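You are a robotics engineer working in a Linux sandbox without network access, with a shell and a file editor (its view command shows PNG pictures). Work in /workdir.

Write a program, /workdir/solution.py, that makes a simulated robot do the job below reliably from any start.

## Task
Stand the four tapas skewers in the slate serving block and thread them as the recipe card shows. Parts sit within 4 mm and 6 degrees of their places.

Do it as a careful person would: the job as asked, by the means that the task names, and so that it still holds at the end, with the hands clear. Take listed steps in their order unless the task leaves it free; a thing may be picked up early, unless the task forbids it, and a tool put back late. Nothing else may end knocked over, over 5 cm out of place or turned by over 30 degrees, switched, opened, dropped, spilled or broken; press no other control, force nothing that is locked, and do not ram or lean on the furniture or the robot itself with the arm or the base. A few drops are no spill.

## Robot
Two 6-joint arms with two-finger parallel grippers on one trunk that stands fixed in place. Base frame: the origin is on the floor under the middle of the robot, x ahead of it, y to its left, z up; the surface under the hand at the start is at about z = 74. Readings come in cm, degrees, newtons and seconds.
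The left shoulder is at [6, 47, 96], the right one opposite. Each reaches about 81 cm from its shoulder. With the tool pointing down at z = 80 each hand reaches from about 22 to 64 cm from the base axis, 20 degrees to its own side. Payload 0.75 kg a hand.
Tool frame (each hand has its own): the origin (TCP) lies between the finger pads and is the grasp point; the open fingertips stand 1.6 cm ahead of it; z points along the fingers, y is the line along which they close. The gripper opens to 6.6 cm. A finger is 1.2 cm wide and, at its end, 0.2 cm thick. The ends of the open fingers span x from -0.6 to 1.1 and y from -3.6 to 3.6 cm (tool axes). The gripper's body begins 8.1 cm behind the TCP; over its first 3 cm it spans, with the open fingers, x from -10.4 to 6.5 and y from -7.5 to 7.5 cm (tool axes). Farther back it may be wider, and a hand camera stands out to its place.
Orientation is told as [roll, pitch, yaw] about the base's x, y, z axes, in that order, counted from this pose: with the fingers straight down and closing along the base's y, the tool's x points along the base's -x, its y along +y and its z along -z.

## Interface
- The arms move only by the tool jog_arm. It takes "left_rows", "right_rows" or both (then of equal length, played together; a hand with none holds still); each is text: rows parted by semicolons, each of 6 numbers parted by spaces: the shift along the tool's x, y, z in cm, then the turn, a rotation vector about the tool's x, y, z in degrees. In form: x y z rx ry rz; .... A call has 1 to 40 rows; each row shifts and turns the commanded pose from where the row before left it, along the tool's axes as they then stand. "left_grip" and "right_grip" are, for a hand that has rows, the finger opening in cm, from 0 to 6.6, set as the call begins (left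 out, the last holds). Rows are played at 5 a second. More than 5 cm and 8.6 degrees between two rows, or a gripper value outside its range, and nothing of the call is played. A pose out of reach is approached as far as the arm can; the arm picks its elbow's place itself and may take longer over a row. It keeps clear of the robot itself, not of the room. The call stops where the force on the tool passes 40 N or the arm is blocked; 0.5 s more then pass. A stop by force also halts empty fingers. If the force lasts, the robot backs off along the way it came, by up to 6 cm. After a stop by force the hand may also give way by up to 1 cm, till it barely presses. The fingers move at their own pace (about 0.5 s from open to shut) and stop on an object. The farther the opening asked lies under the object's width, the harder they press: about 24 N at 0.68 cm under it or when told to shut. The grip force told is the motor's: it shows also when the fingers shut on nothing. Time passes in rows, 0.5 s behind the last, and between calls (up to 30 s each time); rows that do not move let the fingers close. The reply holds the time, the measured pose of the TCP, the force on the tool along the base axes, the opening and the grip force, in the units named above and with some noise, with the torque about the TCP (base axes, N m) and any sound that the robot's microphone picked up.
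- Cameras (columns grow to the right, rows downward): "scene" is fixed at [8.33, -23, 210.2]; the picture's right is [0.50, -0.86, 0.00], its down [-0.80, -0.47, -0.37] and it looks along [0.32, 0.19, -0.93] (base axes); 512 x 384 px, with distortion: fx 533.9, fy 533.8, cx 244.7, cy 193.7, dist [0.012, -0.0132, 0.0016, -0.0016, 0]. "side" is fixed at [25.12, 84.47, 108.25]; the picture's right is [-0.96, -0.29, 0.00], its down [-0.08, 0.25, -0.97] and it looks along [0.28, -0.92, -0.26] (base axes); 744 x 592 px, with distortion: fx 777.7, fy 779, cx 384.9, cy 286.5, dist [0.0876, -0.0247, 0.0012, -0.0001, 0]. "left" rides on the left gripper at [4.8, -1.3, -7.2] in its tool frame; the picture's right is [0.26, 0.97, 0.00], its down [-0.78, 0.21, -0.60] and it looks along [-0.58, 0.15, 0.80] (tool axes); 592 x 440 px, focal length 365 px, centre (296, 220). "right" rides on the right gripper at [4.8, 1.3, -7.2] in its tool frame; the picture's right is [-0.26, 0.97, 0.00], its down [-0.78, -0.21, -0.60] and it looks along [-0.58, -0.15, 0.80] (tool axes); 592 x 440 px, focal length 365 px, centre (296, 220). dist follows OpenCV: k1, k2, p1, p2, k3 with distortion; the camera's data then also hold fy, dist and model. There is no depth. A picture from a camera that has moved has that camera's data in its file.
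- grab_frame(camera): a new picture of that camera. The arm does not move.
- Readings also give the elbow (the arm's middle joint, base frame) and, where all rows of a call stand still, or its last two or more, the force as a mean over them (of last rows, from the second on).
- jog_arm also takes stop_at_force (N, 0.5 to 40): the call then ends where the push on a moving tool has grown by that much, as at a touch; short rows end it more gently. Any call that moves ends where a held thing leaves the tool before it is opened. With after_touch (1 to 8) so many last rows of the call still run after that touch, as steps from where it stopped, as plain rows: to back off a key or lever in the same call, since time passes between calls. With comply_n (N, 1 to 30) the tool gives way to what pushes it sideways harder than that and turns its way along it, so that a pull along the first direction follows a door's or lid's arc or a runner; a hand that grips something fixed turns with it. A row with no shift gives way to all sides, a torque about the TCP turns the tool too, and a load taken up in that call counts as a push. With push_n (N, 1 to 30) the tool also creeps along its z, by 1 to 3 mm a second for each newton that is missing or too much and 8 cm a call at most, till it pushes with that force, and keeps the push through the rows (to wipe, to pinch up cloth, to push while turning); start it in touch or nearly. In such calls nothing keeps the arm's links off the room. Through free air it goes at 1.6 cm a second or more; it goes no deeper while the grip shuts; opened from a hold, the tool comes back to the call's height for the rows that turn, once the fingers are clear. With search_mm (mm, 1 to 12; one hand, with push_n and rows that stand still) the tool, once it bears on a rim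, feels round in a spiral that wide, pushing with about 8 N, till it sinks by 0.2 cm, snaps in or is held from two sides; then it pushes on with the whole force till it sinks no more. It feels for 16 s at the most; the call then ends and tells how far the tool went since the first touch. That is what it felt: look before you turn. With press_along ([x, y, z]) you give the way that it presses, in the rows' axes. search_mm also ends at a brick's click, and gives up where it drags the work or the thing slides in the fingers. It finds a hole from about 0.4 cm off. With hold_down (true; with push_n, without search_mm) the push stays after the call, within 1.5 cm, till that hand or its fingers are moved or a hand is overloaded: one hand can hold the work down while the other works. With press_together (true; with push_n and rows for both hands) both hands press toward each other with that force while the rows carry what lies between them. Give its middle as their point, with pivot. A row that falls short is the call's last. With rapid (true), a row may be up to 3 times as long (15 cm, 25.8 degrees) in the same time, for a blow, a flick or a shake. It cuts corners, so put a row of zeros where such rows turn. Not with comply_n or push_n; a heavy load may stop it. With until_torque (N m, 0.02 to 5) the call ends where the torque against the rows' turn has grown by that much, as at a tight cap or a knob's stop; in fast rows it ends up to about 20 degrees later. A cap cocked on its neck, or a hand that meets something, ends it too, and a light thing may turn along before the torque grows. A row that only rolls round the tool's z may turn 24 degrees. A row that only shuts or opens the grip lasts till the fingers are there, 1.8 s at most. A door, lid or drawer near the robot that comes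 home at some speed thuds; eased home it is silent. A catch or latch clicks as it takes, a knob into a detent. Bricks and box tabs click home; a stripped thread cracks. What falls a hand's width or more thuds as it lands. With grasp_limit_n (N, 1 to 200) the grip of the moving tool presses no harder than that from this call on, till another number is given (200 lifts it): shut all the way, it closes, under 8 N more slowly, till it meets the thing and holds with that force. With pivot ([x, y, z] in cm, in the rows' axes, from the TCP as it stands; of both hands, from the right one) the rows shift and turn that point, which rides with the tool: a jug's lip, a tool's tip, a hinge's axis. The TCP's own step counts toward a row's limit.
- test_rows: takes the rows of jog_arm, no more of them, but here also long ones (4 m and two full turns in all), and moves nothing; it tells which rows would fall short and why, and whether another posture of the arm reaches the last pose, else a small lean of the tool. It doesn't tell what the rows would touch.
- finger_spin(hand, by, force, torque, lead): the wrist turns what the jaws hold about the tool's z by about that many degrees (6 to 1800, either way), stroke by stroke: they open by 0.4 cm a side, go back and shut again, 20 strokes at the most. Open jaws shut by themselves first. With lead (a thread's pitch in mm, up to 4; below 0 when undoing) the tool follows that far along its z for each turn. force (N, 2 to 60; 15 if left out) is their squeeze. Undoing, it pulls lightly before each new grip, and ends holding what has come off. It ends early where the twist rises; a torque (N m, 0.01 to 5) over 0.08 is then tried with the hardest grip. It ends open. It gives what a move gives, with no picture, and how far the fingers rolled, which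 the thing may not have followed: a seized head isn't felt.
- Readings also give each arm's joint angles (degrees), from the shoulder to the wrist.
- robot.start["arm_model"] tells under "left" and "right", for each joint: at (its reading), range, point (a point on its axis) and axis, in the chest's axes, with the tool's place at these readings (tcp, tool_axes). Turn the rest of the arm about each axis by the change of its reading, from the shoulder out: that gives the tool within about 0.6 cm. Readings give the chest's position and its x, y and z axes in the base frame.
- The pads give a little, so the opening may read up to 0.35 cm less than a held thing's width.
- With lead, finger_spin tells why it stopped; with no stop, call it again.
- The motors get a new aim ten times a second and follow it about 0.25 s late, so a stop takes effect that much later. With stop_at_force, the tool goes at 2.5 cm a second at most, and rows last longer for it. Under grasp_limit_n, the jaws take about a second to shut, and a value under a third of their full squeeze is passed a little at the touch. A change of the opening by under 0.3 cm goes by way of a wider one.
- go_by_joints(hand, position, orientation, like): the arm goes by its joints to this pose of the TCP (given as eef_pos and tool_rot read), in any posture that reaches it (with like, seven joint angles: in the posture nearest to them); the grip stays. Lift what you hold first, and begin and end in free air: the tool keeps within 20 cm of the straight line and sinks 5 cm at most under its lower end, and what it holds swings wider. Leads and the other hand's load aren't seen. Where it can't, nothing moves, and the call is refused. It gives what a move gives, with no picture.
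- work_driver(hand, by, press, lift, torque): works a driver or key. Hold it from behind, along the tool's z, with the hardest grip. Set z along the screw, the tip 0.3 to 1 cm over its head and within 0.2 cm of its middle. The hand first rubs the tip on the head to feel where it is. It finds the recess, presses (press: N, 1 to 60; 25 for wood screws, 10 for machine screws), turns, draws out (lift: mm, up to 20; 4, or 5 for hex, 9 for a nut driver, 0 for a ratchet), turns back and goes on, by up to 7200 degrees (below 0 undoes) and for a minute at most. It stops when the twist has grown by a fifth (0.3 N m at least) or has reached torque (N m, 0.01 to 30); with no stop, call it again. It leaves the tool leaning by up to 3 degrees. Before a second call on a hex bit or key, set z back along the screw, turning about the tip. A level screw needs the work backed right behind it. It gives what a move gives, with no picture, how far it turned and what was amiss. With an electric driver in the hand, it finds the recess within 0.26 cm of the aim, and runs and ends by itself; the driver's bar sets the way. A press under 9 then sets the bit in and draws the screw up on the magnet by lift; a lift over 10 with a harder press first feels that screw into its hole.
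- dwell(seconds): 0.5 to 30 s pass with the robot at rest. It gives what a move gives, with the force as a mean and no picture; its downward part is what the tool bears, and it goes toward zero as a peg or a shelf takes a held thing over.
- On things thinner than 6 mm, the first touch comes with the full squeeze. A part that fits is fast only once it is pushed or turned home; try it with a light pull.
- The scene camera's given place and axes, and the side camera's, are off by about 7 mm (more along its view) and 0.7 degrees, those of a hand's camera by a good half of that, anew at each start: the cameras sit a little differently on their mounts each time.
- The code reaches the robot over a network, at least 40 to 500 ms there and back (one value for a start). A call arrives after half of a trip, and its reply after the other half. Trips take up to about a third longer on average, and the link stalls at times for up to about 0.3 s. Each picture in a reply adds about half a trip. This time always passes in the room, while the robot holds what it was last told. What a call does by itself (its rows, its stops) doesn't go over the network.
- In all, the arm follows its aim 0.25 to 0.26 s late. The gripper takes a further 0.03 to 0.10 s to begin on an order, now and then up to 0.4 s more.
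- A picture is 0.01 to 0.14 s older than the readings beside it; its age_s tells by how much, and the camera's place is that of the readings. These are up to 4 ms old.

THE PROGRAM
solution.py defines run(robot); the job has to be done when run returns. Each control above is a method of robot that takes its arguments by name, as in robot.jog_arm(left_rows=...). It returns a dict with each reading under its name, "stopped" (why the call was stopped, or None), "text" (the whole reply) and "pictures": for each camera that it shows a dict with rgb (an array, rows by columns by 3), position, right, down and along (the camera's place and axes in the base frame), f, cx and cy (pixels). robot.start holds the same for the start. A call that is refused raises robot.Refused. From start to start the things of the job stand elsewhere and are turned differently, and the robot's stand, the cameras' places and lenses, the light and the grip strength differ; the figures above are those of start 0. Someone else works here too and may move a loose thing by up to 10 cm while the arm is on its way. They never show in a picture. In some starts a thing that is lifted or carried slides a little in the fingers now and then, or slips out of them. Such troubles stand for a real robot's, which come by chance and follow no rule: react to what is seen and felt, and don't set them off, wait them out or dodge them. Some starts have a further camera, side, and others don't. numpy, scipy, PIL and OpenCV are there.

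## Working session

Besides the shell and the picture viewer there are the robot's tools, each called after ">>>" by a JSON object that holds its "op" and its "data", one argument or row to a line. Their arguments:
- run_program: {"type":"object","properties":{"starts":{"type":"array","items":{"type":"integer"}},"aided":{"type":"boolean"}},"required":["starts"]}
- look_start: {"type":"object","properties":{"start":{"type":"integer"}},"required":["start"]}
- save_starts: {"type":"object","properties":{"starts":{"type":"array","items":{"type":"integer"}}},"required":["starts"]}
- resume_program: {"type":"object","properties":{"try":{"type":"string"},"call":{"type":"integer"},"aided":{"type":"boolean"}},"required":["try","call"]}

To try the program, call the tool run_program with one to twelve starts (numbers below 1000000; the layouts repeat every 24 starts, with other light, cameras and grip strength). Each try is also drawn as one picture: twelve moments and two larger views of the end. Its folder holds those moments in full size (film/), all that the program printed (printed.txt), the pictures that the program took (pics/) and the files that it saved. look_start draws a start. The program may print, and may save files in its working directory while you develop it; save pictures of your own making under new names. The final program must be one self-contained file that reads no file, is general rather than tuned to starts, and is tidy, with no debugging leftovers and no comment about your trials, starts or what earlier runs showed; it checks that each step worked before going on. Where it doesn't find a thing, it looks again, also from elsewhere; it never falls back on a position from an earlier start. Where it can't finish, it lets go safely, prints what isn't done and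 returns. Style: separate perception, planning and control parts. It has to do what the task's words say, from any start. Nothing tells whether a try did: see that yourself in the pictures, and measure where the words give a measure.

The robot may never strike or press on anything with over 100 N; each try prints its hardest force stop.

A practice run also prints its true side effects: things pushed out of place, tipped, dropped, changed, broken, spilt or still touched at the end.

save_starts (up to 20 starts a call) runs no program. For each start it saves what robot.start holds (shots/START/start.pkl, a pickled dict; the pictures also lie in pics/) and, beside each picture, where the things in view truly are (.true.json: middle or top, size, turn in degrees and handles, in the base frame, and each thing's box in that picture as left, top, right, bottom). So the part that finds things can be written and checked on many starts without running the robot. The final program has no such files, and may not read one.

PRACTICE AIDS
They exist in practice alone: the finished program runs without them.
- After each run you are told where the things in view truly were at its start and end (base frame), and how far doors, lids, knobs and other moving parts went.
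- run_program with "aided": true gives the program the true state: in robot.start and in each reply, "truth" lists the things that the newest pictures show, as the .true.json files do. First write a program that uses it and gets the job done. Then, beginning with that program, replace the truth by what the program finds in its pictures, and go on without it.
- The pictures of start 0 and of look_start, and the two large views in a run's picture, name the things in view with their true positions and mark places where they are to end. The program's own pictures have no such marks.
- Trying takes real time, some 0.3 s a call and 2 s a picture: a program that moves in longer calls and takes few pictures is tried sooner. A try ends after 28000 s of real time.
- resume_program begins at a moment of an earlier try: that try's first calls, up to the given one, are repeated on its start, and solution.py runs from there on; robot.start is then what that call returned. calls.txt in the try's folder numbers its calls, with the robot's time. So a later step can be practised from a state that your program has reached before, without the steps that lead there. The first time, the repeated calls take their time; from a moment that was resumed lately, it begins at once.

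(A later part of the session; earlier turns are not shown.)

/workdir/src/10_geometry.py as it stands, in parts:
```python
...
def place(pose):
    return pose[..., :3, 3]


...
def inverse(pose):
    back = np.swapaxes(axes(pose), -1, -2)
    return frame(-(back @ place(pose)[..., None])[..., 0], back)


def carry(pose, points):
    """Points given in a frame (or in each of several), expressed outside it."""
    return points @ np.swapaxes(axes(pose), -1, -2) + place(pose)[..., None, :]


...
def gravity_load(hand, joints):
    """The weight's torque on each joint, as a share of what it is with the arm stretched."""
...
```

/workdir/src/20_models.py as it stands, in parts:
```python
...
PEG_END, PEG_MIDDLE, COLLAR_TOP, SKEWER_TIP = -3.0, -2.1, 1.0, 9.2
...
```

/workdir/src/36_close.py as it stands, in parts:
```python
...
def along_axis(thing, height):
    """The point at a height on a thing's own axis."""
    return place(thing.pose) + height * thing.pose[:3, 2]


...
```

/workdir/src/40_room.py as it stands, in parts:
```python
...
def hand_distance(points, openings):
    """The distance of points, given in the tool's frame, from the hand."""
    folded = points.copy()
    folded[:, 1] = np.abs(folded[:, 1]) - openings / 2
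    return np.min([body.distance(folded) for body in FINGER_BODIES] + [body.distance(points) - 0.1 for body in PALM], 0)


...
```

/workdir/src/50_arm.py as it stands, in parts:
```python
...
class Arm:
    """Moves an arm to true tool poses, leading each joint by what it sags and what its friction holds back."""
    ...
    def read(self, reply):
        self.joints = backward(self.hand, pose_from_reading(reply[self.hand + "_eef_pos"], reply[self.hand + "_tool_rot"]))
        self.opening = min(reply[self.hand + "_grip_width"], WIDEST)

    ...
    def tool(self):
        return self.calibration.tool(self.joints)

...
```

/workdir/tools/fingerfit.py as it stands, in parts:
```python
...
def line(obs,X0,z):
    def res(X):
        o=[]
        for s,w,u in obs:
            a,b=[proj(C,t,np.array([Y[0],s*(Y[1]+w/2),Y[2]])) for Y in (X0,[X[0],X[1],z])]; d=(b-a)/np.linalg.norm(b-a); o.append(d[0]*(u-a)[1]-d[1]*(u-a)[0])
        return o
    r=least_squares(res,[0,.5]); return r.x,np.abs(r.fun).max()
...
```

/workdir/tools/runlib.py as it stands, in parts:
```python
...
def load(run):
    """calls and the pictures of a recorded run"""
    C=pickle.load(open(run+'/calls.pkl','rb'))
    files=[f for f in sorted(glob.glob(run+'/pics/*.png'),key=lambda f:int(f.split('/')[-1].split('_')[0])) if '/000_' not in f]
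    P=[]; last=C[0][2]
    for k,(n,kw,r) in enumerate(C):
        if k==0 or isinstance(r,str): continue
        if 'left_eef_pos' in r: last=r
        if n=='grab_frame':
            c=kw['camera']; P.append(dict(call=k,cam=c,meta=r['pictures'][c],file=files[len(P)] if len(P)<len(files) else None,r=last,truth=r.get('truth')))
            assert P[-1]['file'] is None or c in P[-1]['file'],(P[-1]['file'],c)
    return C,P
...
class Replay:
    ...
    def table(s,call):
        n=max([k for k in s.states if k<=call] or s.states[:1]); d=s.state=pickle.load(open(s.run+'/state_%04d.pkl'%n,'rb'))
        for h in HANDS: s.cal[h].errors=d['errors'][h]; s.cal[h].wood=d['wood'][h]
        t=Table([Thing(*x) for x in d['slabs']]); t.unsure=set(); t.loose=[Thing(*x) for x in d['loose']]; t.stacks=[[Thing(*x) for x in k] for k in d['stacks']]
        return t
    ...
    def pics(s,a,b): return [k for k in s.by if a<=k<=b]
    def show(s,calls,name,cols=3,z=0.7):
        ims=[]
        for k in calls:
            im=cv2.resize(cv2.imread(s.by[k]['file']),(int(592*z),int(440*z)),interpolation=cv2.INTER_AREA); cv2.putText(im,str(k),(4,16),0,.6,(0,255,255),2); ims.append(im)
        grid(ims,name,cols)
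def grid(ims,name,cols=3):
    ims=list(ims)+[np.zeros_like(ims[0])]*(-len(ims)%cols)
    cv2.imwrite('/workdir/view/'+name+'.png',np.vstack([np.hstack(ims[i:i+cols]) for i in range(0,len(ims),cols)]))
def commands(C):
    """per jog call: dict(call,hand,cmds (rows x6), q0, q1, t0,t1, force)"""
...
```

>>> {"op": "run_program", "data": {
  "starts": [36,24,39,29],
  "aided": true
}}

```text
start 36: the program ran to its end; ended at 782 s after 330 calls; force stops 0; side effects: none; picture: runs/020_start36/film.png
truly, at the start (base frame, cm): slate serving block middle [55.3, 0.2, 75.7], turned -133.0 degrees; tapas skewer middle [46.2, -17.1, 80.9], turned -91.0 degrees; chorizo slice middle [24.1, 23.4, 74.6], turned 49.0 degrees; manchego cube middle [38.1, 12.7, 75.0], turned 111.0 degrees; green olive middle [65.8, 33.9, 75.2], turned 89.0 degrees; tapas skewer middle [50.4, -17.2, 80.9], turned -91.0 degrees; gherkin chunk middle [39.9, -37.0, 74.9], turned -67.0 degrees; pearl onion middle [64.2, -21.6, 74.9], turned -19.0 degrees; cherry tomato middle [36.2, -9.8, 75.2], turned 137.0 degrees; tapas skewer middle [54.6, -17.2, 80.9], turned -91.0 degrees; chorizo slice middle [59.6, 17.0, 74.6], turned 27.0 degrees; manchego cube middle [59.4, 35.3, 76.2], turned 21.0 degrees; green olive middle [64.5, 39.8, 75.2], turned -172.0 degrees; tapas skewer middle [58.8, -17.3, 80.9], turned -91.0 degrees; gherkin chunk middle [46.0, -28.2, 76.1], turned -90.0 degrees; pearl onion middle [67.5, -32.8, 74.9], turned 67.0 degrees
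truly, at the end (base frame, cm): slate serving block middle [55.3, 0.2, 75.7], turned -133.0 degrees; tapas skewer middle [49.2, -6.3, 81.5], turned -132.0 degrees; chorizo slice middle [24.1, 23.4, 74.6], turned 49.0 degrees; manchego cube middle [38.1, 12.7, 75.0], turned 111.0 degrees; green olive middle [65.8, 33.9, 75.2], turned 89.0 degrees; tapas skewer middle [53.2, -1.9, 81.5], turned -172.0 degrees; gherkin chunk middle [39.9, -37.0, 74.9], turned -67.0 degrees; pearl onion middle [64.2, -21.6, 74.9], turned -19.0 degrees; cherry tomato middle [36.2, -9.8, 75.2], turned 137.0 degrees; tapas skewer middle [61.4, 6.8, 81.5], turned 61.0 degrees; chorizo slice middle [61.5, 6.9, 80.0], turned -4.0 degrees; manchego cube middle [59.4, 35.3, 76.2], turned 21.0 degrees; green olive middle [64.5, 39.8, 75.2], turned -172.0 degrees; tapas skewer middle [57.4, 2.4, 81.5], turned -136.0 degrees; gherkin chunk middle [57.3, 2.3, 80.3], turned 169.0 degrees; pearl onion middle [67.5, -32.8, 74.9], turned 67.0 degrees
Setback: the skewer is not where it was.
The skewer did not go straight into place; trying again.
Hole 1: NOT DONE, it lacks the manchego, it lacks the olive.
Hole 2: NOT DONE, it lacks the onion, it lacks the tomato.
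Hole 3: NOT DONE, it lacks the chorizo, it lacks the manchego, it lacks the olive.
Hole 4: NOT DONE, it lacks the gherkin, it lacks the onion, it lacks the tomato.

start 24: the program ran to its end; ended at 651 s after 333 calls; force stops 0; side effects: none; picture: runs/020_start24/film.png
truly, at the start (base frame, cm): slate serving block middle [59.1, 4.5, 75.7], turned 114.0 degrees; tapas skewer middle [43.3, -17.0, 80.9], turned -94.0 degrees; chorizo slice middle [34.4, 7.6, 74.6], turned 29.0 degrees; manchego cube middle [61.0, 37.6, 75.0], turned -8.0 degrees; green olive middle [42.9, 35.8, 76.4], turned -137.0 degrees; tapas skewer middle [47.5, -17.3, 80.9], turned -94.0 degrees; gherkin chunk middle [63.8, -38.6, 74.9], turned -1.0 degrees; pearl onion middle [63.7, -16.0, 74.9], turned -155.0 degrees; cherry tomato middle [37.7, -28.6, 75.2], turned 135.0 degrees; tapas skewer middle [51.7, -17.6, 80.9], turned -94.0 degrees; chorizo slice middle [43.4, 13.9, 74.6], turned 120.0 degrees; manchego cube middle [66.3, 31.8, 75.0], turned 180.0 degrees; green olive middle [45.1, 1.2, 75.2], turned -32.0 degrees; tapas skewer middle [55.8, -17.9, 80.9], turned -94.0 degrees; gherkin chunk middle [52.7, -42.1, 74.9], turned 100.0 degrees; pearl onion middle [42.2, -3.2, 74.9], turned -116.0 degrees
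truly, at the end (base frame, cm): slate serving block middle [59.1, 4.5, 75.7], turned 114.0 degrees; tapas skewer middle [55.4, 12.7, 81.5], turned -19.0 degrees; chorizo slice middle [60.3, 1.7, 80.0], turned -59.0 degrees; manchego cube middle [61.0, 37.6, 75.0], turned -8.0 degrees; green olive middle [42.9, 35.8, 76.4], turned -137.0 degrees; tapas skewer middle [60.4, 1.8, 81.5], turned -175.0 degrees; gherkin chunk middle [63.8, -38.6, 74.9], turned -1.0 degrees; pearl onion middle [63.7, -16.0, 74.9], turned -155.0 degrees; cherry tomato middle [37.7, -28.6, 75.2], turned 135.0 degrees; tapas skewer middle [57.9, 7.2, 81.5], turned -136.0 degrees; chorizo slice middle [43.4, 13.9, 74.6], turned 120.0 degrees; manchego cube middle [66.3, 31.8, 75.0], turned 180.0 degrees; green olive middle [45.1, 1.2, 75.2], turned -32.0 degrees; tapas skewer middle [62.8, -3.7, 81.5], turned -164.0 degrees; gherkin chunk middle [57.8, 7.2, 80.3], turned -113.0 degrees; pearl onion middle [42.2, -3.2, 74.9], turned -116.0 degrees
The skewer did not go straight into place; trying again.
The skewer did not go straight into place; trying again.
The skewer did not go straight into place; trying again.
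The skewer did not go straight into place; trying again.
Hole 1: NOT DONE, it lacks the chorizo, it lacks the manchego, it lacks the olive.
Hole 2: NOT DONE, it lacks the onion, it lacks the tomato.
Hole 3: NOT DONE, it lacks the manchego, it lacks the olive.
Hole 4: NOT DONE, it lacks the gherkin, it lacks the onion, it lacks the tomato.

start 39: the program ran to its end; ended at 1431 s after 629 calls; force stops 0; side effects: none; picture: runs/020_start39/film.png
truly, at the start (base frame, cm): slate serving block middle [59.1, 7.8, 75.7], turned -44.0 degrees; tapas skewer middle [53.7, -11.3, 80.9], turned -84.0 degrees; chorizo slice middle [38.7, 11.7, 74.6], turned -142.0 degrees; manchego cube middle [48.9, 46.9, 75.0], turned -5.0 degrees; green olive middle [62.7, 23.6, 75.2], turned 116.0 degrees; tapas skewer middle [57.8, -10.8, 80.9], turned -84.0 degrees; gherkin chunk middle [62.0, -36.9, 74.9], turned -58.0 degrees; pearl onion middle [64.2, -30.1, 74.9], turned 36.0 degrees; cherry tomato middle [36.6, -10.0, 75.2], turned -44.0 degrees; tapas skewer middle [62.0, -10.4, 80.9], turned -84.0 degrees; chorizo slice middle [35.0, 25.0, 74.6], turned 3.0 degrees; manchego cube middle [56.7, 45.5, 75.0], turned -30.0 degrees; green olive middle [36.4, 33.0, 75.2], turned 82.0 degrees; tapas skewer middle [66.2, -9.9, 80.9], turned -84.0 degrees; gherkin chunk middle [37.7, -33.4, 74.9], turned -46.0 degrees; pearl onion middle [43.3, -24.9, 76.1], turned 48.0 degrees
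truly, at the end (base frame, cm): slate serving block middle [59.1, 7.8, 75.7], turned -44.0 degrees; tapas skewer middle [65.6, 1.5, 81.5], turned -89.0 degrees; chorizo slice middle [38.7, 11.7, 74.6], turned -142.0 degrees; manchego cube middle [48.9, 46.9, 75.0], turned -5.0 degrees; green olive middle [62.7, 23.6, 75.2], turned 116.0 degrees; tapas skewer middle [61.2, 5.7, 81.5], turned -168.0 degrees; gherkin chunk middle [65.5, 1.6, 80.3], turned -112.0 degrees; pearl onion middle [64.2, -30.1, 74.9], turned 36.0 degrees; cherry tomato middle [36.6, -10.0, 75.2], turned -44.0 degrees; tapas skewer middle [57.0, 9.9, 81.5], turned -126.0 degrees; chorizo slice middle [35.0, 25.0, 74.6], turned 3.0 degrees; manchego cube middle [56.7, 45.5, 75.0], turned -30.0 degrees; green olive middle [36.4, 33.0, 75.2], turned 82.0 degrees; tapas skewer middle [52.6, 14.0, 81.5], turned -85.0 degrees; gherkin chunk middle [56.9, 9.8, 80.3], turned 57.0 degrees; pearl onion middle [43.3, -24.9, 76.1], turned 48.0 degrees
Setback: the gherkin stuck on its way down.
Setback: the gherkin stuck on its way down.
Hole 1: NOT DONE, it lacks the chorizo, it lacks the manchego, it lacks the olive.
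Hole 2: NOT DONE, it lacks the onion, it lacks the tomato.
Hole 3: NOT DONE, it lacks the chorizo, it lacks the manchego, it lacks the olive.
Hole 4: NOT DONE, it lacks the onion, it lacks the tomato.

start 29: the program ran to its end; ended at 687 s after 318 calls; force stops 0; side effects: none; picture: runs/020_start29/film.png
truly, at the start (base frame, cm): slate serving block middle [52.3, 2.8, 75.7], turned 93.0 degrees; tapas skewer middle [45.8, -16.2, 80.9], turned -81.0 degrees; chorizo slice middle [36.1, 34.9, 74.6], turned 45.0 degrees; manchego cube middle [38.6, 9.4, 75.0], turned -92.0 degrees; green olive middle [53.1, 42.0, 75.2], turned -74.0 degrees; tapas skewer middle [49.9, -15.6, 80.9], turned -81.0 degrees; gherkin chunk middle [46.2, -40.2, 74.9], turned 100.0 degrees; pearl onion middle [40.4, -12.2, 74.9], turned 177.0 degrees; cherry tomato middle [36.5, -22.2, 75.2], turned 37.0 degrees; tapas skewer middle [54.1, -14.9, 80.9], turned -81.0 degrees; chorizo slice middle [43.0, 0.2, 74.6], turned 145.0 degrees; manchego cube middle [61.9, -2.5, 75.0], turned 4.0 degrees; green olive middle [36.9, 21.2, 75.2], turned 51.0 degrees; tapas skewer middle [58.2, -14.3, 80.9], turned -81.0 degrees; gherkin chunk middle [62.2, -40.8, 74.9], turned 136.0 degrees; pearl onion middle [59.2, -25.5, 76.1], turned 126.0 degrees
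truly, at the end (base frame, cm): slate serving block middle [52.3, 2.8, 75.7], turned 93.0 degrees; tapas skewer middle [52.5, -0.2, 81.5], turned -37.0 degrees; chorizo slice middle [36.1, 34.9, 74.6], turned 45.0 degrees; manchego cube middle [38.6, 9.4, 75.0], turned -92.0 degrees; green olive middle [53.1, 42.0, 75.2], turned -74.0 degrees; tapas skewer middle [52.2, 5.8, 81.5], turned -148.0 degrees; gherkin chunk middle [52.1, 5.8, 80.3], turned -124.0 degrees; pearl onion middle [40.4, -12.2, 74.9], turned 177.0 degrees; cherry tomato middle [36.5, -22.2, 75.2], turned 37.0 degrees; tapas skewer middle [52.9, -6.1, 81.5], turned -73.0 degrees; chorizo slice middle [52.5, -0.2, 80.0], turned 110.0 degrees; manchego cube middle [26.6, 0.3, 75.0], turned 170.0 degrees; green olive middle [36.9, 21.2, 75.2], turned 51.0 degrees; tapas skewer middle [51.8, 11.9, 81.5], turned -114.0 degrees; gherkin chunk middle [62.2, -40.8, 74.9], turned 136.0 degrees; pearl onion middle [59.2, -25.5, 76.1], turned 126.0 degrees
The skewer did not go straight into place; trying again.
Hole 1: NOT DONE, it lacks the chorizo, it lacks the manchego, it lacks the olive.
Hole 2: NOT DONE, it lacks the onion, it lacks the tomato.
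Hole 3: NOT DONE, it lacks the manchego, it lacks the olive.
Hole 4: NOT DONE, it lacks the gherkin, it lacks the onion, it lacks the tomato.
```

```bash
cd /workdir; for s in 36 24 29 39; do echo "#### $s"; grep -E "===|enter|!!!|home" runs/020_start$s/notes.txt | cut -c1-200; done
```

```text
#### 36
71 === right skewer [ 58.96 -17.3   77.83] t0 h0 -> 1 cost 5.0 lean 40 drop 0.0 open 3.0
101  enter True 4,26/0.92 -6,-17/0.77 -6,-16/0.80 -3,4/0.95 25,-4/1.26 -9,2/0.95 2,8/1.09 3,8/1.11 4,-6/1.11 2,-10/-0.39 [0.3, 1.3, 1.4] p31 r4
103  home [ 0.07 -0.07  0.45] [-5.4, -6.2, 0.9]
107 === right skewer [ 54.75 -17.23  77.82] t0 h0 -> [ 26.   -14.    74.69] cost 18.8 lean 45 drop 0.0 open 3.0
129 === left skewer [ 26.02 -14.    74.73] t87 h90 -> 0 cost 7.1 lean 40 drop 0.0 open 3.8
134 !!! Setback the skewer is not where it was
145 === left skewer [ 24.5  -21.7   74.71] t88 h91 -> 0 cost 11.5 lean 55 drop 0.0 open 4.0
172  enter True -10,-8/0.47 28,13/0.67 -7,-9/0.37 -4,6/0.44 2,3/0.59 8,6/-0.59 [-2.8, 1.3, 2.3] p45 r-28
174  home [-0.03  0.05  0.12] [6.7, -3.5, -1.2]
178 === right skewer [ 50.53 -17.15  77.86] t0 h0 -> 2 cost 3.2 lean 25 drop 0.0 open 3.0
203  enter False 11,-7/0.73 -6,-8/0.66 8,3/1.06 1,3/1.02 16,-1/-0.15 [-4.5, -3.9, 6.0] p46 r-10
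221  enter True -17,-27/0.63 10,7/0.98 12,10/0.97 -6,7/0.91 11,5/1.01 11,4/1.03 5,4/1.02 -0,-14/1.00 -8,9/0.95 2,6/-0.58 [-3.9, -4.4, 1.5] p50 r-10
223  home [0.09 0.11 0.55] [-7.8, -8.7, 1.8]
227 === right skewer [ 46.29 -17.03  77.83] t1 h0 -> 3 cost 3.0 lean 25 drop 0.0 open 3.0
251  enter True 6,-3/0.54 -4,-8/0.52 9,1/0.61 1,-2/0.57 5,-0/-0.56 [-1.6, -2.0, 1.8] p37 r-14
253  home [0.02 0.03 0.48] [-3.8, -4.1, 1.0]
257 === right gherkin [ 46.12 -28.18  76.1 ] t0 h0 -> 1 cost 8.7 lean 40 drop 1.1 open 4.0
285  enter True 16,7/1.08 -15,6/0.86 -13,9/1.25 12,-10/1.90 14,-1/1.92 -9,-6/1.74 25,3/2.48 -1,5/2.27 23,-4/-0.60 [0.0, 0.8, 1.1] p45 r-7
290  home [0.18 0.38 1.  ] [-0.2, -0.2, 1.5]
294 === left chorizo [59.77 17.02 74.67] t1 h0 -> 0 cost 3.1 lean 35 drop 0.0 open 4.6
316  enter True 1,2/0.51 10,5/-0.46 [-1.5, 0.2, 0.2] p44 r3
321  home [0.04 0.07 0.39] [1.2, 0.0, 1.1]
#### 24
73 === right skewer [ 51.72 -17.41  77.84] t0 h0 -> 1 cost 11.8 lean 55 drop 0.0 open 3.0
96  enter False -1,5/1.09 1,-4/1.16 2,-11/0.06 [-2.2, -3.7, 7.2] p9 r-37
113  enter False -14,7/0.93 2,5/1.06 2,15/1.06 2,18/1.10 2,21/1.14 -5,2/1.07 -3,-6/1.19 -2,1/1.23 22,-5/-0.02 [-3.4, -3.0, 6.9] p22 r40
128  enter False 7,28/1.05 1,10/0.94 -6,15/0.79 -5,-20/0.90 3,-19/1.04 2,0/1.07 21,-4/-0.03 [-1.1, -2.2, 9.5] p8 r-59
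146  enter False 8,10/0.96 -1,-12/0.76 -10,-11/0.67 4,-22/0.81 -9,22/0.73 -7,9/0.78 8,-22/0.93 10,-5/1.02 -1,19/0.94 3,15/-0.06 [2.3, 1.7, 3.6] p18 r61
158  enter True 8,-6/1.28 3,6/1.09 2,-3/1.11 12,-20/-0.72 [-2.9, -2.2, 4.0] p18 r54
160  home [ 0.13 -0.1   0.35] [-1.3, -0.3, 1.7]
164 === right skewer [ 47.52 -17.12  77.83] t0 h0 -> 2 cost 7.3 lean 45 drop 0.0 open 3.0
193  enter True 17,6/0.85 -10,-10/0.66 -0,-8/0.76 2,-9/0.81 -3,-12/0.47 4,11/0.48 4,8/0.49 2,-3/0.52 10,-4/-0.77 [-3.7, -4.4, 2.7] p30 r-24
195  home [0.04 0.04 0.52] [-0.1, 1.0, 2.0]
199 === right skewer [ 55.9  -17.72  77.87] t0 h0 -> 3 cost 5.6 lean 40 drop 0.0 open 3.0
222  enter True 17,-3/0.71 -15,5/0.43 -4,-1/0.55 10,-1/-0.48 [0.6, -0.1, 1.6] p31 r-15
224  home [0.19 0.07 0.53] [-5.9, -6.0, 2.0]
228 === left skewer [ 43.32 -16.81  77.79] t0 h0 -> 0 cost 9.5 lean 50 drop 0.0 open 3.0
250  enter True 2,-2/0.60 10,-1/-0.49 [0.3, 0.7, 0.8] p65 r61
252  home [0.06 0.01 0.52] [-3.7, 4.5, 1.2]
256 === right gherkin [ 52.83 -41.96  74.9 ] t0 h0 -> 1 cost 9.1 lean 50 drop 0.0 open 4.0
285  enter True 12,-7/0.85 -13,1/0.43 -9,2/0.48 8,1/0.69 -11,11/0.44 -7,-6/0.58 3,-6/0.72 4,-3/0.36 -9,-14/-1.05 [0.1, -0.3, 1.8] p33 r-2
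290  home [0.19 0.14 0.86] [0.4, 0.1, 0.7]
294 === right chorizo [34.35  7.71 74.66] t1 h0 -> 2 cost 5.7 lean 45 drop 0.0 open 4.6
319  enter True -4,12/0.50 -5,-3/0.60 12,-4/0.97 -14,-10/0.60 0,1/0.72 2,-9/-0.70 [-1.5, -1.7, 0.5] p38 r-14
324  home [ 0.05 -0.02  0.5 ] [-2.8, -3.6, 1.3]
#### 29
74 === right manchego [61.83 -2.68 75.01] t1 h5 -> [26.  0. 75.] cost 20.1 lean 41 drop 0.0 open 3.5
95 === right skewer [ 58.1  -14.45  77.87] t0 h0 -> 0 cost 9.2 lean 50 drop 0.0 open 3.0
122  enter False -9,8/0.69 -4,-13/0.84 8,18/1.11 -15,10/0.89 2,6/1.24 -0,-7/1.26 2,1/1.33 16,-2/-0.01 [-2.4, -4.0, 8.1] p17 r-17
133  enter True -5,-12/0.96 -5,1/0.94 -2,-1/-0.65 [-3.3, -3.6, 3.6] p16 r17
135  home [-0.03 -0.09  0.36] [-3.8, -4.1, 3.3]
139 === right skewer [ 49.79 -15.73  77.85] t0 h0 -> 1 cost 5.3 lean 40 drop 0.0 open 3.0
168  enter True -3,-8/1.26 3,8/1.41 -6,-3/1.40 12,-2/1.56 10,14/1.53 -16,4/1.19 14,11/1.63 -2,-12/1.50 -3,-2/1.28 4,0/-0.53 [-2.5, -4.2, 1.9] p32 r-26
170  home [0.18 0.13 0.55] [-5.7, -5.5, 1.8]
174 === right skewer [ 45.66 -16.37  77.82] t0 h0 -> 2 cost 3.3 lean 25 drop 0.0 open 3.0
203  enter True 10,2/0.81 -0,6/0.76 -1,7/0.77 -9,6/0.72 10,6/0.92 -7,7/0.79 -7,-7/0.80 17,-5/0.99 1,-5/0.85 5,-5/-0.66 [-1.9, -1.4, 2.5] p46 r0
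205  home [ 0.05 -0.02  0.39] [-5.1, -4.9, 1.4]
209 === right skewer [ 53.95 -15.1   77.85] t0 h0 -> 3 cost 2.6 lean 25 drop 0.0 open 3.0
238  enter True 3,14/0.46 -17,-10/0.39 -1,-6/0.52 12,-3/0.57 -11,3/0.47 -10,4/0.51 9,5/0.65 11,-0/0.66 -12,2/0.57 1,-2/-0.50 [-0.4, -0.6, 2.6] p37 r6
240  home [0.07 0.08 0.29] [-5.6, -3.9, 1.0]
244 === right gherkin [ 46.07 -40.36  74.92] t1 h0 -> 1 cost 4.7 lean 40 drop 0.0 open 4.0
267  enter True -3,-7/1.17 -3,-10/1.19 1,-4/1.61 -7,3/-1.42 [-4.4, -6.8, 0.4] p55 r-21
272  home [ 0.    0.09 -0.  ] [2.7, 2.8, 0.4]
276 === right chorizo [42.96  0.09 74.68] t1 h0 -> 2 cost 2.8 lean 25 drop 0.0 open 4.6
304  enter True 5,-16/0.15 -24,-9/0.33 31,-4/0.81 -13,-5/0.62 6,2/0.77 -5,1/0.77 15,1/0.81 1,1/0.47 9,-2/-0.54 [-3.0, -3.6, -0.8] p64 r-10
309  home [-0.06 -0.01  0.28] [-0.8, -0.6, 1.5]
#### 39
74 === left skewer [ 54.   -11.13  77.85] t0 h0 -> 3 cost 22.9 lean 55 drop 0.0 open 2.0
102  enter True -10,4/0.90 -5,-10/0.99 1,-9/1.08 -3,-9/1.04 7,5/1.23 -5,-3/1.08 -4,1/1.08 5,-7/-0.74 [0.8, -0.8, 1.1] p13 r-13
104  home [-0.   -0.01  0.13] [-1.1, 0.5, 4.5]
108 === right skewer [ 58.19 -10.68  77.85] t0 h0 -> [ 26.   -14.    74.69] cost 19.7 lean 45 drop 0.0 open 3.0
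131 === left skewer [ 25.91 -13.94  74.71] t89 h90 -> 2 cost 6.8 lean 35 drop 0.0 open 3.8
154  enter True 4,-10/0.72 -2,3/0.95 4,4/-0.62 [-0.1, 0.0, 3.0] p43 r62
156  home [-0.07  0.03  0.23] [-3.8, 3.1, 1.8]
160 === right skewer [ 62.39 -10.22  77.85] t0 h0 -> [ 26.   -14.    74.69] cost 19.4 lean 45 drop 0.0 open 3.0
174 !!! Rethink
174 === NONE
174 === lay down
189 === right skewer [66.57 -9.77 77.9 ] t0 h0 -> [ 26.   -14.    74.69] cost 19.2 lean 45 drop 0.0 open 3.0
201 !!! Rethink
201 === NONE
201 === lay down
268 === right skewer [ 51.79 -32.43  74.82] t83 h58 -> [26.    0.   74.69] cost 13.1 lean 5 drop 0.0 open 3.5
288 === left skewer [25.99  0.13 74.7 ] t89 h45 -> 1 cost 6.7 lean 35 drop 0.0 open 3.5
318  enter True 7,2/0.92 -9,1/0.81 -7,-0/0.88 19,-7/0.92 8,-12/0.77 -13,12/0.84 -5,5/0.81 -6,4/0.82 6,-5/0.83 3,-4/-0.66 [-2.2, 1.7, 2.0] p61 r67
320  home [0.02 0.08 0.16] [-3.8, 5.3, 3.8]
324 === right skewer [ 49.36 -19.18  75.91] t89 h-41 -> [ 26.   -14.    74.69] cost 13.2 lean 5 drop 0.0 open 3.5
345 === left skewer [ 25.83 -13.88  74.71] t89 h90 -> 0 cost 6.5 lean 40 drop 0.0 open 3.8
368  enter True 9,-11/0.87 1,0/1.10 9,-5/-0.67 [1.2, -0.9, 1.1] p74 r50
370  home [-0.07  0.03  0.23] [1.5, -2.6, 1.1]
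374 === right gherkin [ 37.97 -33.36  74.95] t3 h0 -> 3 cost 16.8 lean 55 drop 3.2 open 4.0
387 !!! Rethink
387 === right gherkin [ 38.05 -33.48  75.23] t1 h0 -> 1 cost 11.5 lean 55 drop 3.2 open 2.3
404  enter True 8,-1/1.31 -0,8/1.34 -1,14/1.30 -7,1/0.94 -5,2/0.98 -5,2/1.01 8,-9/1.19 13,-12/1.43 10,-9/1.58 2,-11/-1.31 [-4.9, -5.7, 0.6] p31 r-14
407  home [-0.21 -0.26 -0.64] [0.7, 0.4, 0.6]
411 === right gherkin [ 62.37 -36.76  74.91] t1 h0 -> [26.   0.  74.9] cost 22.3 lean 5 drop 0.0 open 4.0
431 === left gherkin [26.09  0.09 74.92] t1 h0 -> 3 cost 16.0 lean 55 drop 4.3 open 4.0
457  enter True 15,-6/0.75 -12,5/0.31 -3,-7/0.43 -1,-5/0.52 1,-2/0.60 2,0/-0.83 [-4.0, 4.1, 0.6] p29 r29
460 !!! Setback the gherkin stuck on its way down
471 === left gherkin [25.89  0.28 74.93] t1 h0 -> 3 cost 11.9 lean 0 drop 4.3 open 2.3
485  enter True -18,-1/0.60 4,13/1.19 1,-15/1.18 2,-6/1.15 1,-2/1.16 9,-6/-0.59 [1.5, -1.1, 0.7] p29 r29
488 !!! Setback the gherkin stuck on its way down
501 === lay down
568 === left gherkin [27.2  41.04 74.92] t1 h0 -> 3 cost 15.1 lean 50 drop 4.3 open 4.0
581 !!! Rethink
581 === left gherkin [27.26 41.23 74.84] t0 h0 -> [26.   0.  74.9] cost 25.0 lean 50 drop 0.0 open 2.2
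590 === left gherkin [26.21  0.11 74.92] t1 h0 -> 3 cost 15.0 lean 50 drop 4.3 open 4.0
617  enter True 12,8/1.05 -1,8/0.95 6,13/1.15 -14,8/0.68 8,-0/0.99 -7,-11/0.81 4,-2/1.05 13,-10/-0.65 [-3.8, 3.0, 1.0] p33 r-4
620  home [-0.08  0.04  0.12] [0.7, -1.0, 1.3]
```

```bash
cd /workdir; cat > tools/t_stick.py <<'E'
from runlib import *
D=[]
for run in sorted(glob.glob('/workdir/runs/020_*')):
    C=pickle.load(open(run+'/calls.pkl','rb')); cs=commands(C)
    for i,c in enumerate(cs):
        if i and len(c['cmds'])<=4 and cs[i-1]['call']==c['call']-1 and np.abs(c['cmds'][0]-c['c0']).max()>1e-4 and abs(c['cmds'][-1][1]-c['c0'][1])<np.radians(0.5) and c['q1'][4]>np.radians(28):
            g=Arm.SAG*gravity_load(c['hand'],c['q0'])
            D.append(np.r_[np.degrees(c['cmds'][-1]+g-c['q0']),np.degrees(c['q1']-c['q0']),int(run.split('start')[1]),c['hand']=='left',c['call']])
D=np.array(D); print(len(D))
ims=[]
for j in (0,1,2,3,4):
  for s,h in ((36,0),(29,0),(39,1)):
    im=np.full((300,300,3),255,np.uint8); cv2.line(im,(0,150),(300,150),(200,200,200)); cv2.line(im,(150,0),(150,300),(200,200,200)); cv2.line(im,(0,300),(300,0),(200,200,200))
    for t in (-1,-.5,.5,1): cv2.line(im,(int(150+t*100),145),(int(150+t*100),155),(0,0,0))
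    for d in D[(D[:,12]==s)&(D[:,13]==h)]: cv2.circle(im,(int(150+d[j]*100),int(150-d[6+j]*100)),3,(0,0,200),-1)
    cv2.putText(im,'j%d s%d'%(j+1,s),(4,16),0,.6,(0,0,0),1); ims.append(im)
grid([ims[3*j+k] for k in range(3) for j in range(5)],'stick',5)
E
./py tools/t_stick.py
```

```text
99
```

View /workdir/view/stick.png

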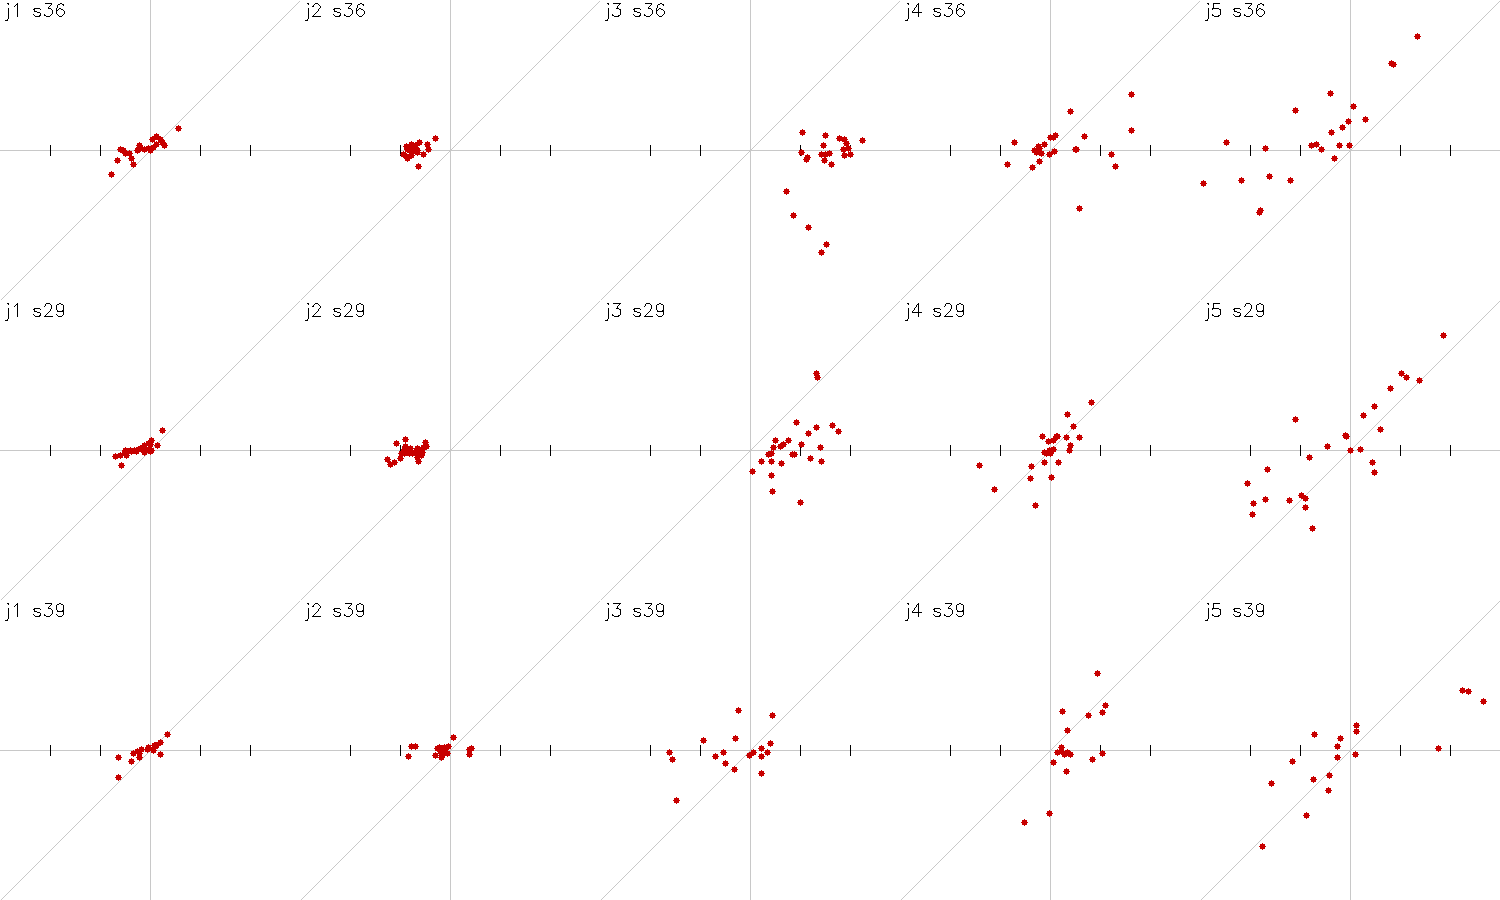

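```bash
cd /workdir; sed -n '/^431 ===/,/^501 ===/p' runs/020_start39/notes.txt | grep -v "follow.*\(chor\|oliv\|manch\|toma\|onion\)" | cut -c1-200; cat > /tmp/a.py <<'E'
from runlib import *
R=Replay('020_start39'); R.table(457)
for c in commands(R.C):
    if 456<=c['call']<=462 or 485<=c['call']<=489:
        cal=R.cal[c['hand']]; print(c['call'],len(c['cmds']),place(cal.tool(c['q1'])),'cmd',place(cal.tool(c['cmds'][-1])),'lag',np.degrees(c['q1']-c['cmds'][-1]),'q',np.degrees(c['q1']),c['force'])
R.show(R.pics(445,468),'a',3)
E
PYTHONPATH=tools ./py /tmp/a.py
```

```text
431 === left gherkin [26.09  0.09 74.92] t1 h0 -> 3 cost 16.0 lean 55 drop 4.3 open 4.0
436  follow 0.98 gherkin [25.94  0.31 74.91] t0 h0 d [-0.15  0.22 -0.02] 2
438  track gherkin [25.9   0.29 74.92] t0 h0
440  track gherkin [25.89  0.28 74.93] t1 h0
444  held 0.93 [0.28 0.01 1.25] moved 0.07 0.4 axis [-0.82 -0.01 -0.58] w 2.32
450  held 0.92 [0.3  0.01 1.3 ] moved 0.05 2.2 axis [-0.84  0.   -0.55] w 2.32
450  tip 0.95 [0.02 0.09 0.11] t0.3 3 TRUE [65.6, 1.5, 81.5] y-89 t0
457  enter True 15,-6/0.75 -12,5/0.31 -3,-7/0.43 -1,-5/0.52 1,-2/0.60 2,0/-0.83 [-4.0, 4.1, 0.6] p29 r29
458  held 0.92 [0.28 0.01 1.31] moved 0.02 0.7 axis [-0.83  0.   -0.56] w 2.32
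460 !!! Setback the gherkin stuck on its way down
471  seated 0.92 skewer [0.08 0.03 0.06] t0.8  3 TRUE [52.6, 14.0, 81.5] y-85 t0
471  seated 0.76 gherkin [-0.   -0.09 -0.03] t1.4  2 TRUE [56.9, 9.8, 80.3] y57 t0
471  seated 0.88 skewer [-0.08 -0.19 -0.04] t0.6  2 TRUE [57.0, 9.9, 81.5] y-126 t0
471  seated 0.93 skewer [0.1  0.02 0.03] t0.2  2 TRUE [61.2, 5.7, 81.5] y-167 t0
471  seated 0.92 skewer [ 0.01  0.01 -0.02] t0.2  2 TRUE [65.6, 1.5, 81.5] y-89 t0
471 update 3 views; missing {} stacks [1, 2, 1, 1] blk [59.37  7.98 74.  ] []
471 === left gherkin [25.89  0.28 74.93] t1 h0 -> 3 cost 11.9 lean 0 drop 4.3 open 2.3
478  held 0.91 [0.28 0.02 1.32] moved 0.01 0.4 axis [-0.83  0.   -0.55] w 2.32
478  tip 0.94 [-0.08  0.07  0.03] t0.4 3 TRUE [65.6, 1.5, 81.5] y-89 t0
485  enter True -18,-1/0.60 4,13/1.19 1,-15/1.18 2,-6/1.15 1,-2/1.16 9,-6/-0.59 [1.5, -1.1, 0.7] p29 r29
486  held 0.91 [0.27 0.01 1.33] moved 0.01 0.6 axis [-0.83 -0.   -0.56] w 2.32
488 !!! Setback the gherkin stuck on its way down
501  seated 0.80 gherkin [-0.09  0.05  0.  ] t1.2  3 TRUE [56.9, 9.8, 80.3] y57 t0
501  seated 0.92 skewer [-0.07 -0.08 -0.07] t1.1  2 TRUE [57.0, 9.9, 81.5] y-126 t0
501  seated 0.93 skewer [-0.09 -0.   -0.02] t0.3  3 TRUE [61.2, 5.7, 81.5] y-168 t0
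501  seated 0.93 skewer [-0.07  0.01 -0.09] t0.2  3 TRUE [65.6, 1.5, 81.5] y-89 t0
501 update 4 views; missing {} stacks [1, 2, 1, 1] blk [59.41  8.   74.  ] []
501 === lay downTraceback (most recent call last):
  File "/tmp/a.py", line 1, in <module>
    from runlib import *
  File "/workdir/tools/runlib.py", line 1, in <module>
    from lib import *
  File "/workdir/tools/lib.py", line 3, in <module>
    for _f in sorted(glob.glob('/workdir/src/*.py')): exec(compile(open(_f).read(),_f,'exec'))
                                                      ~~~~^^^^^^^^^^^^^^^^^^^^^^^^^^^^^^^^^^^^
  File "/workdir/src/10_geometry.py", line 5, in <module>
    import cv2
ModuleNotFoundError: No module named 'cv2'
```

View /workdir/view/a.png

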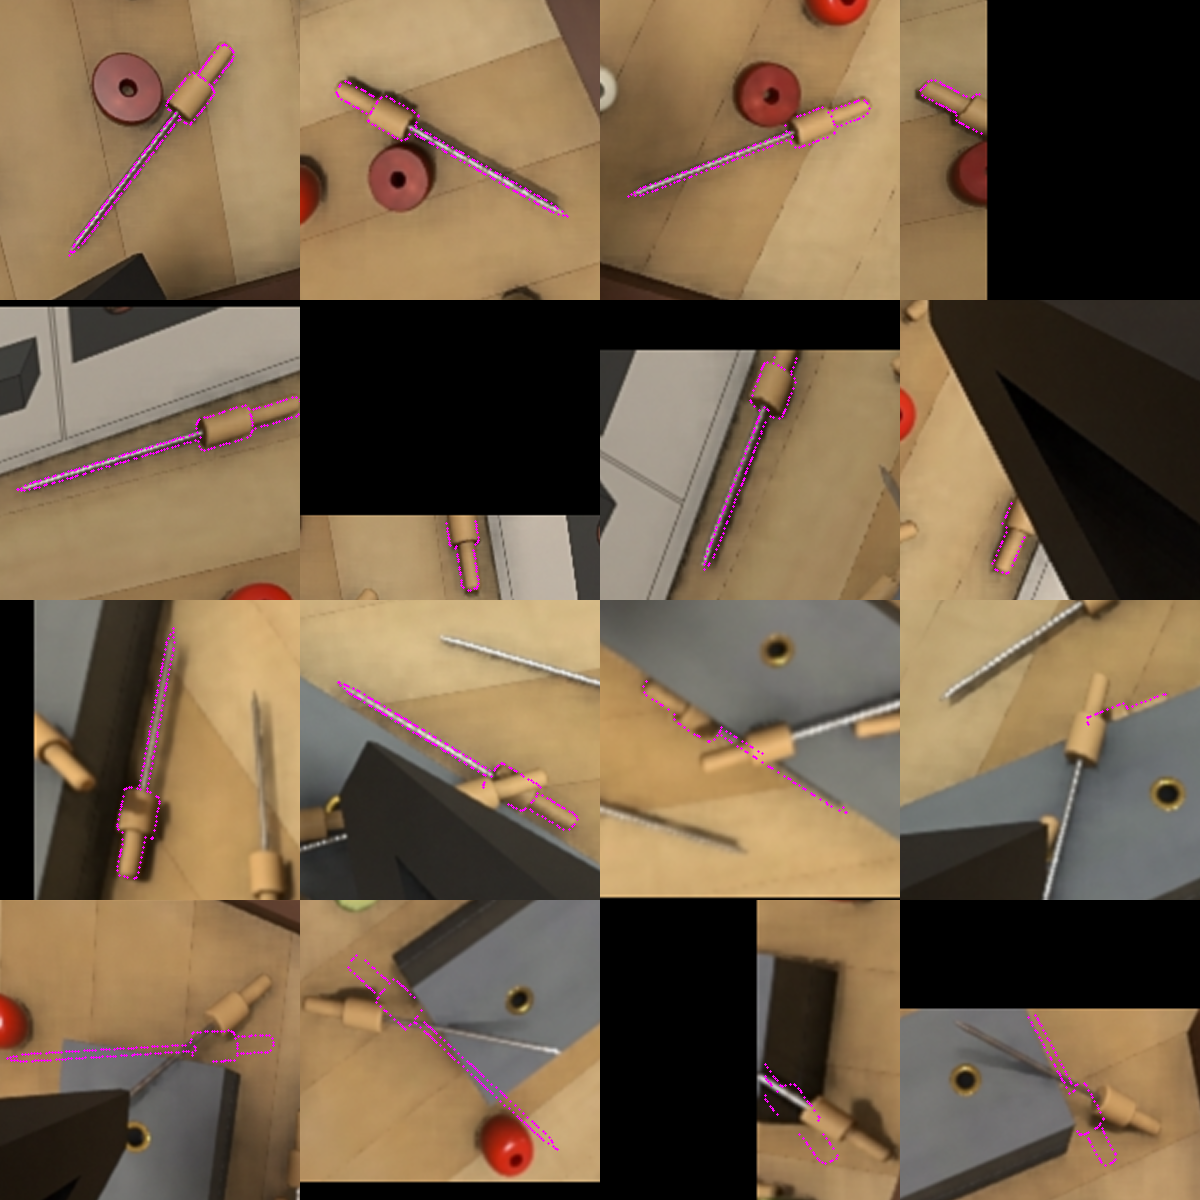

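```bash
cd /workdir; cp /tmp/a.py tools/_a.py; ./py tools/_a.py
```

```text
456 3 [65.17  2.09 90.21] cmd [65.42  1.84 93.04] lag [-0.02  1.82  0.37 -0.37  0.58  0.43] q [-39.8   59.3  -49.41  29.14  29.36 -40.19] [-2.7, 2.4, -1.2]
457 5 [65.09  2.18 88.8 ] cmd [65.16  1.86 90.32] lag [ 0.16  0.91  0.34 -0.32  0.2  -0.03] q [-39.78  60.41 -49.44  29.19  29.34 -40.65] [-4.0, 4.1, 0.6]
459 6 [65.14  1.95 87.6 ] cmd [65.11  1.59 88.88] lag [ 0.23  0.81  0.25 -0.08  0.05  0.04] q [-39.91  61.67 -49.21  31.68  27.56 -42.37] [2.2, -1.0, 1.0]
460 7 [65.34  1.94 87.49] cmd [65.27  1.99 87.23] lag [ 0.03 -0.1  -0.12 -0.08 -0.17  1.2 ] q [-39.8   62.04 -49.39  32.58  26.82 -42.36] [-1.0, 0.0, 7.5]
461 3 [65.35  1.94 87.49] cmd [65.27  1.99 87.23] lag [ 0.07 -0.11 -0.12 -0.26 -0.24  1.44] q [-39.77  62.04 -49.39  32.39  26.75 -42.12] [-0.2, 1.1, 8.2]
462 9 [65.11  2.28 91.14] cmd [65.14  1.77 95.14] lag [ 0.32  2.52  0.91 -0.18 -0.09  0.27] q [-39.73  58.96 -51.29  25.96  32.49 -36.14] [1.5, -1.8, -2.7]
485 6 [65.03  2.08 89.03] cmd [65.19  2.03 89.85] lag [-0.    0.27  0.66 -0.1  -0.32  0.18] q [-39.78  59.99 -48.89  29.01  28.74 -39.31] [1.5, -1.1, 0.7]
487 7 [65.15  2.15 87.7 ] cmd [65.27  1.95 88.51] lag [ 0.09  0.27  0.47 -0.54  0.15  0.53] q [-39.79  61.33 -48.94  31.18  27.92 -42.35] [0.1, -0.1, 1.4]
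488 7 [65.26  1.89 87.47] cmd [65.15  1.93 86.75] lag [ 0.01 -0.57  0.2   0.78 -0.33  0.25] q [-39.91  61.84 -48.76  33.8   26.32 -44.05] [-4.5, 3.5, 9.8]
489 3 [65.27  1.88 87.47] cmd [65.15  1.93 86.75] lag [ 0.01 -0.52  0.1   0.72 -0.29  0.31] q [-39.91  61.89 -48.87  33.74  26.36 -43.98] [-3.8, 3.1, 10.2]
```

View /workdir/view/a.png

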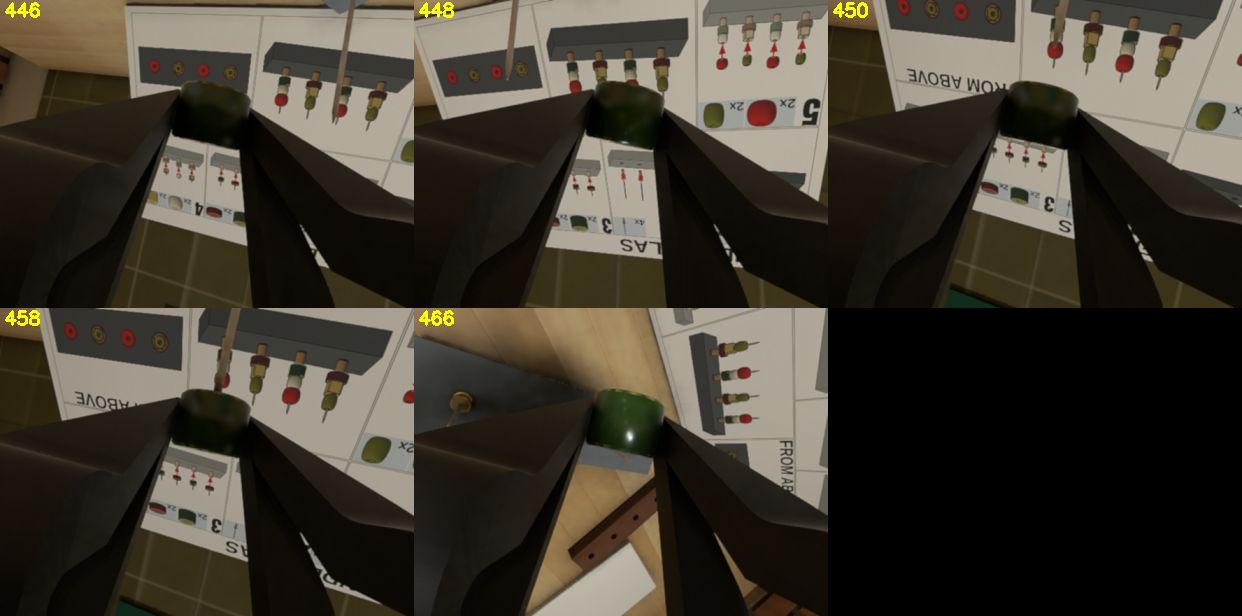

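```bash
cd /workdir; cat > tools/_a.py <<'E'
from runlib import *
for run in sorted(glob.glob('/workdir/runs/01[67]_*')+glob.glob('/workdir/runs/020_*')):
    N=open(run+'/notes.txt').read().split('\n'); R=None
    for l in N:
        if 'stuck on' in l or (' home' in l and float(l.split(',')[-1].strip(' ]'))>4.5):
            R=R or Replay(run.split('/')[-1]); k=int(l.split()[0]); T=R.table(k); c=[c for c in commands(R.C) if c['call']==k][0]; tool=R.cal[c['hand']].tool(c['q1'])
            tips=np.array([along_axis(s[0],SKEWER_TIP) for s in T.stacks if s]); 
            if not len(tips): continue
            loc=carry(inverse(tool),tips); d=hand_distance(loc,np.full(len(loc),c['w']))
            print(run[14:],l[:70],c['hand'],c['force'],'w',c['w'],'stacks',[len(s) for s in T.stacks]); print('    ',*['%s %.1f'%(p,g) for p,g in zip(loc,d) if np.linalg.norm(p)<20])
E
./py tools/_a.py
```

```text
017_start24 374 !!! Setback the gherkin stuck on its way down right [-0.9, -1.5, 0.5] w 2.25 stacks [1, 1, 1, 1]
     [-1.74  5.54  2.4 ] 4.1 [-0.22  0.1   0.56] 1.1 [ 1.29 -5.41 -1.34] 2.6 [  2.79 -10.86  -3.19] 4.5
017_start24 415 !!! Setback the gherkin stuck on its way down right [-4.5, -5.7, 1.6] w 2.28 stacks [1, 1, 1, 1]
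     [-3.83  5.61 -1.02] 2.9 [-2.99 -0.18 -2.18] 1.4 [-2.16 -6.   -3.36] 1.9 [ -1.34 -11.91  -4.56] 4.2
017_start25 505  home [-0.22 -0.12  0.01] [0.6, 0.8, 5.0] right [0.6, 0.8, 5.0] w 2.03 stacks [3, 2, 3, 2]
     [-7.81 -0.67 -0.43] 5.4 [-2.48  0.03 -3.37] 1.5 [ 2.56  1.22 -6.25] 0.6 [ 7.71  2.57 -9.04] 1.4
017_start25 690  home [-0.18 -0.1  -0.18] [-0.8, 0.5, 4.9] right [-0.8, 0.5, 4.9] w 2.55 stacks [4, 4, 4, 3]
     [-17.14  -6.05  -0.86] 10.6 [-11.52  -4.02  -1.54] 7.7 [-5.8  -2.03 -2.2 ] 3.3 [-0.17 -0.1  -2.75] 1.6
017_start30 537  home [-0.11  0.1   0.02] [0.6, -1.0, 5.2] left [0.6, -1.0, 5.2] w 1.88 stacks [3, 3, 4, 4]
     [-0.05 -0.01 -2.83] 1.4 [-3.95  4.67 -2.59] 2.0 [-7.71  9.27 -2.31] 5.4 [-11.6   13.9   -2.03] 8.5
017_start39 675 !!! Setback the gherkin stuck on its way down left [1.8, -2.2, 8.1] w 2.28 stacks [1, 1, 1, 1]
     [  9.77   4.94 -13.32] 5.2 [ 6.17  3.23 -8.83] 0.7 [ 2.39  1.69 -4.28] 0.2 [-1.22 -0.15  0.21] 1.1
020_start39 460 !!! Setback the gherkin stuck on its way down left [-1.0, 0.0, 7.5] w 2.32 stacks [1, 2, 1, 1]
     [  8.71   6.34 -13.76] 4.1 [ 5.47  4.37 -9.02] 0.9 [ 2.63  2.12 -4.35] 0.2 [-0.5   0.02  0.48] 1.2
020_start39 488 !!! Setback the gherkin stuck on its way down left [-4.5, 3.5, 9.8] w 2.32 stacks [1, 2, 1, 1]
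     [  8.54   6.49 -13.88] 3.9 [ 5.39  4.27 -9.  ] 0.9 [ 2.48  2.16 -4.28] 0.0 [-0.62  0.12  0.49] 1.1
```

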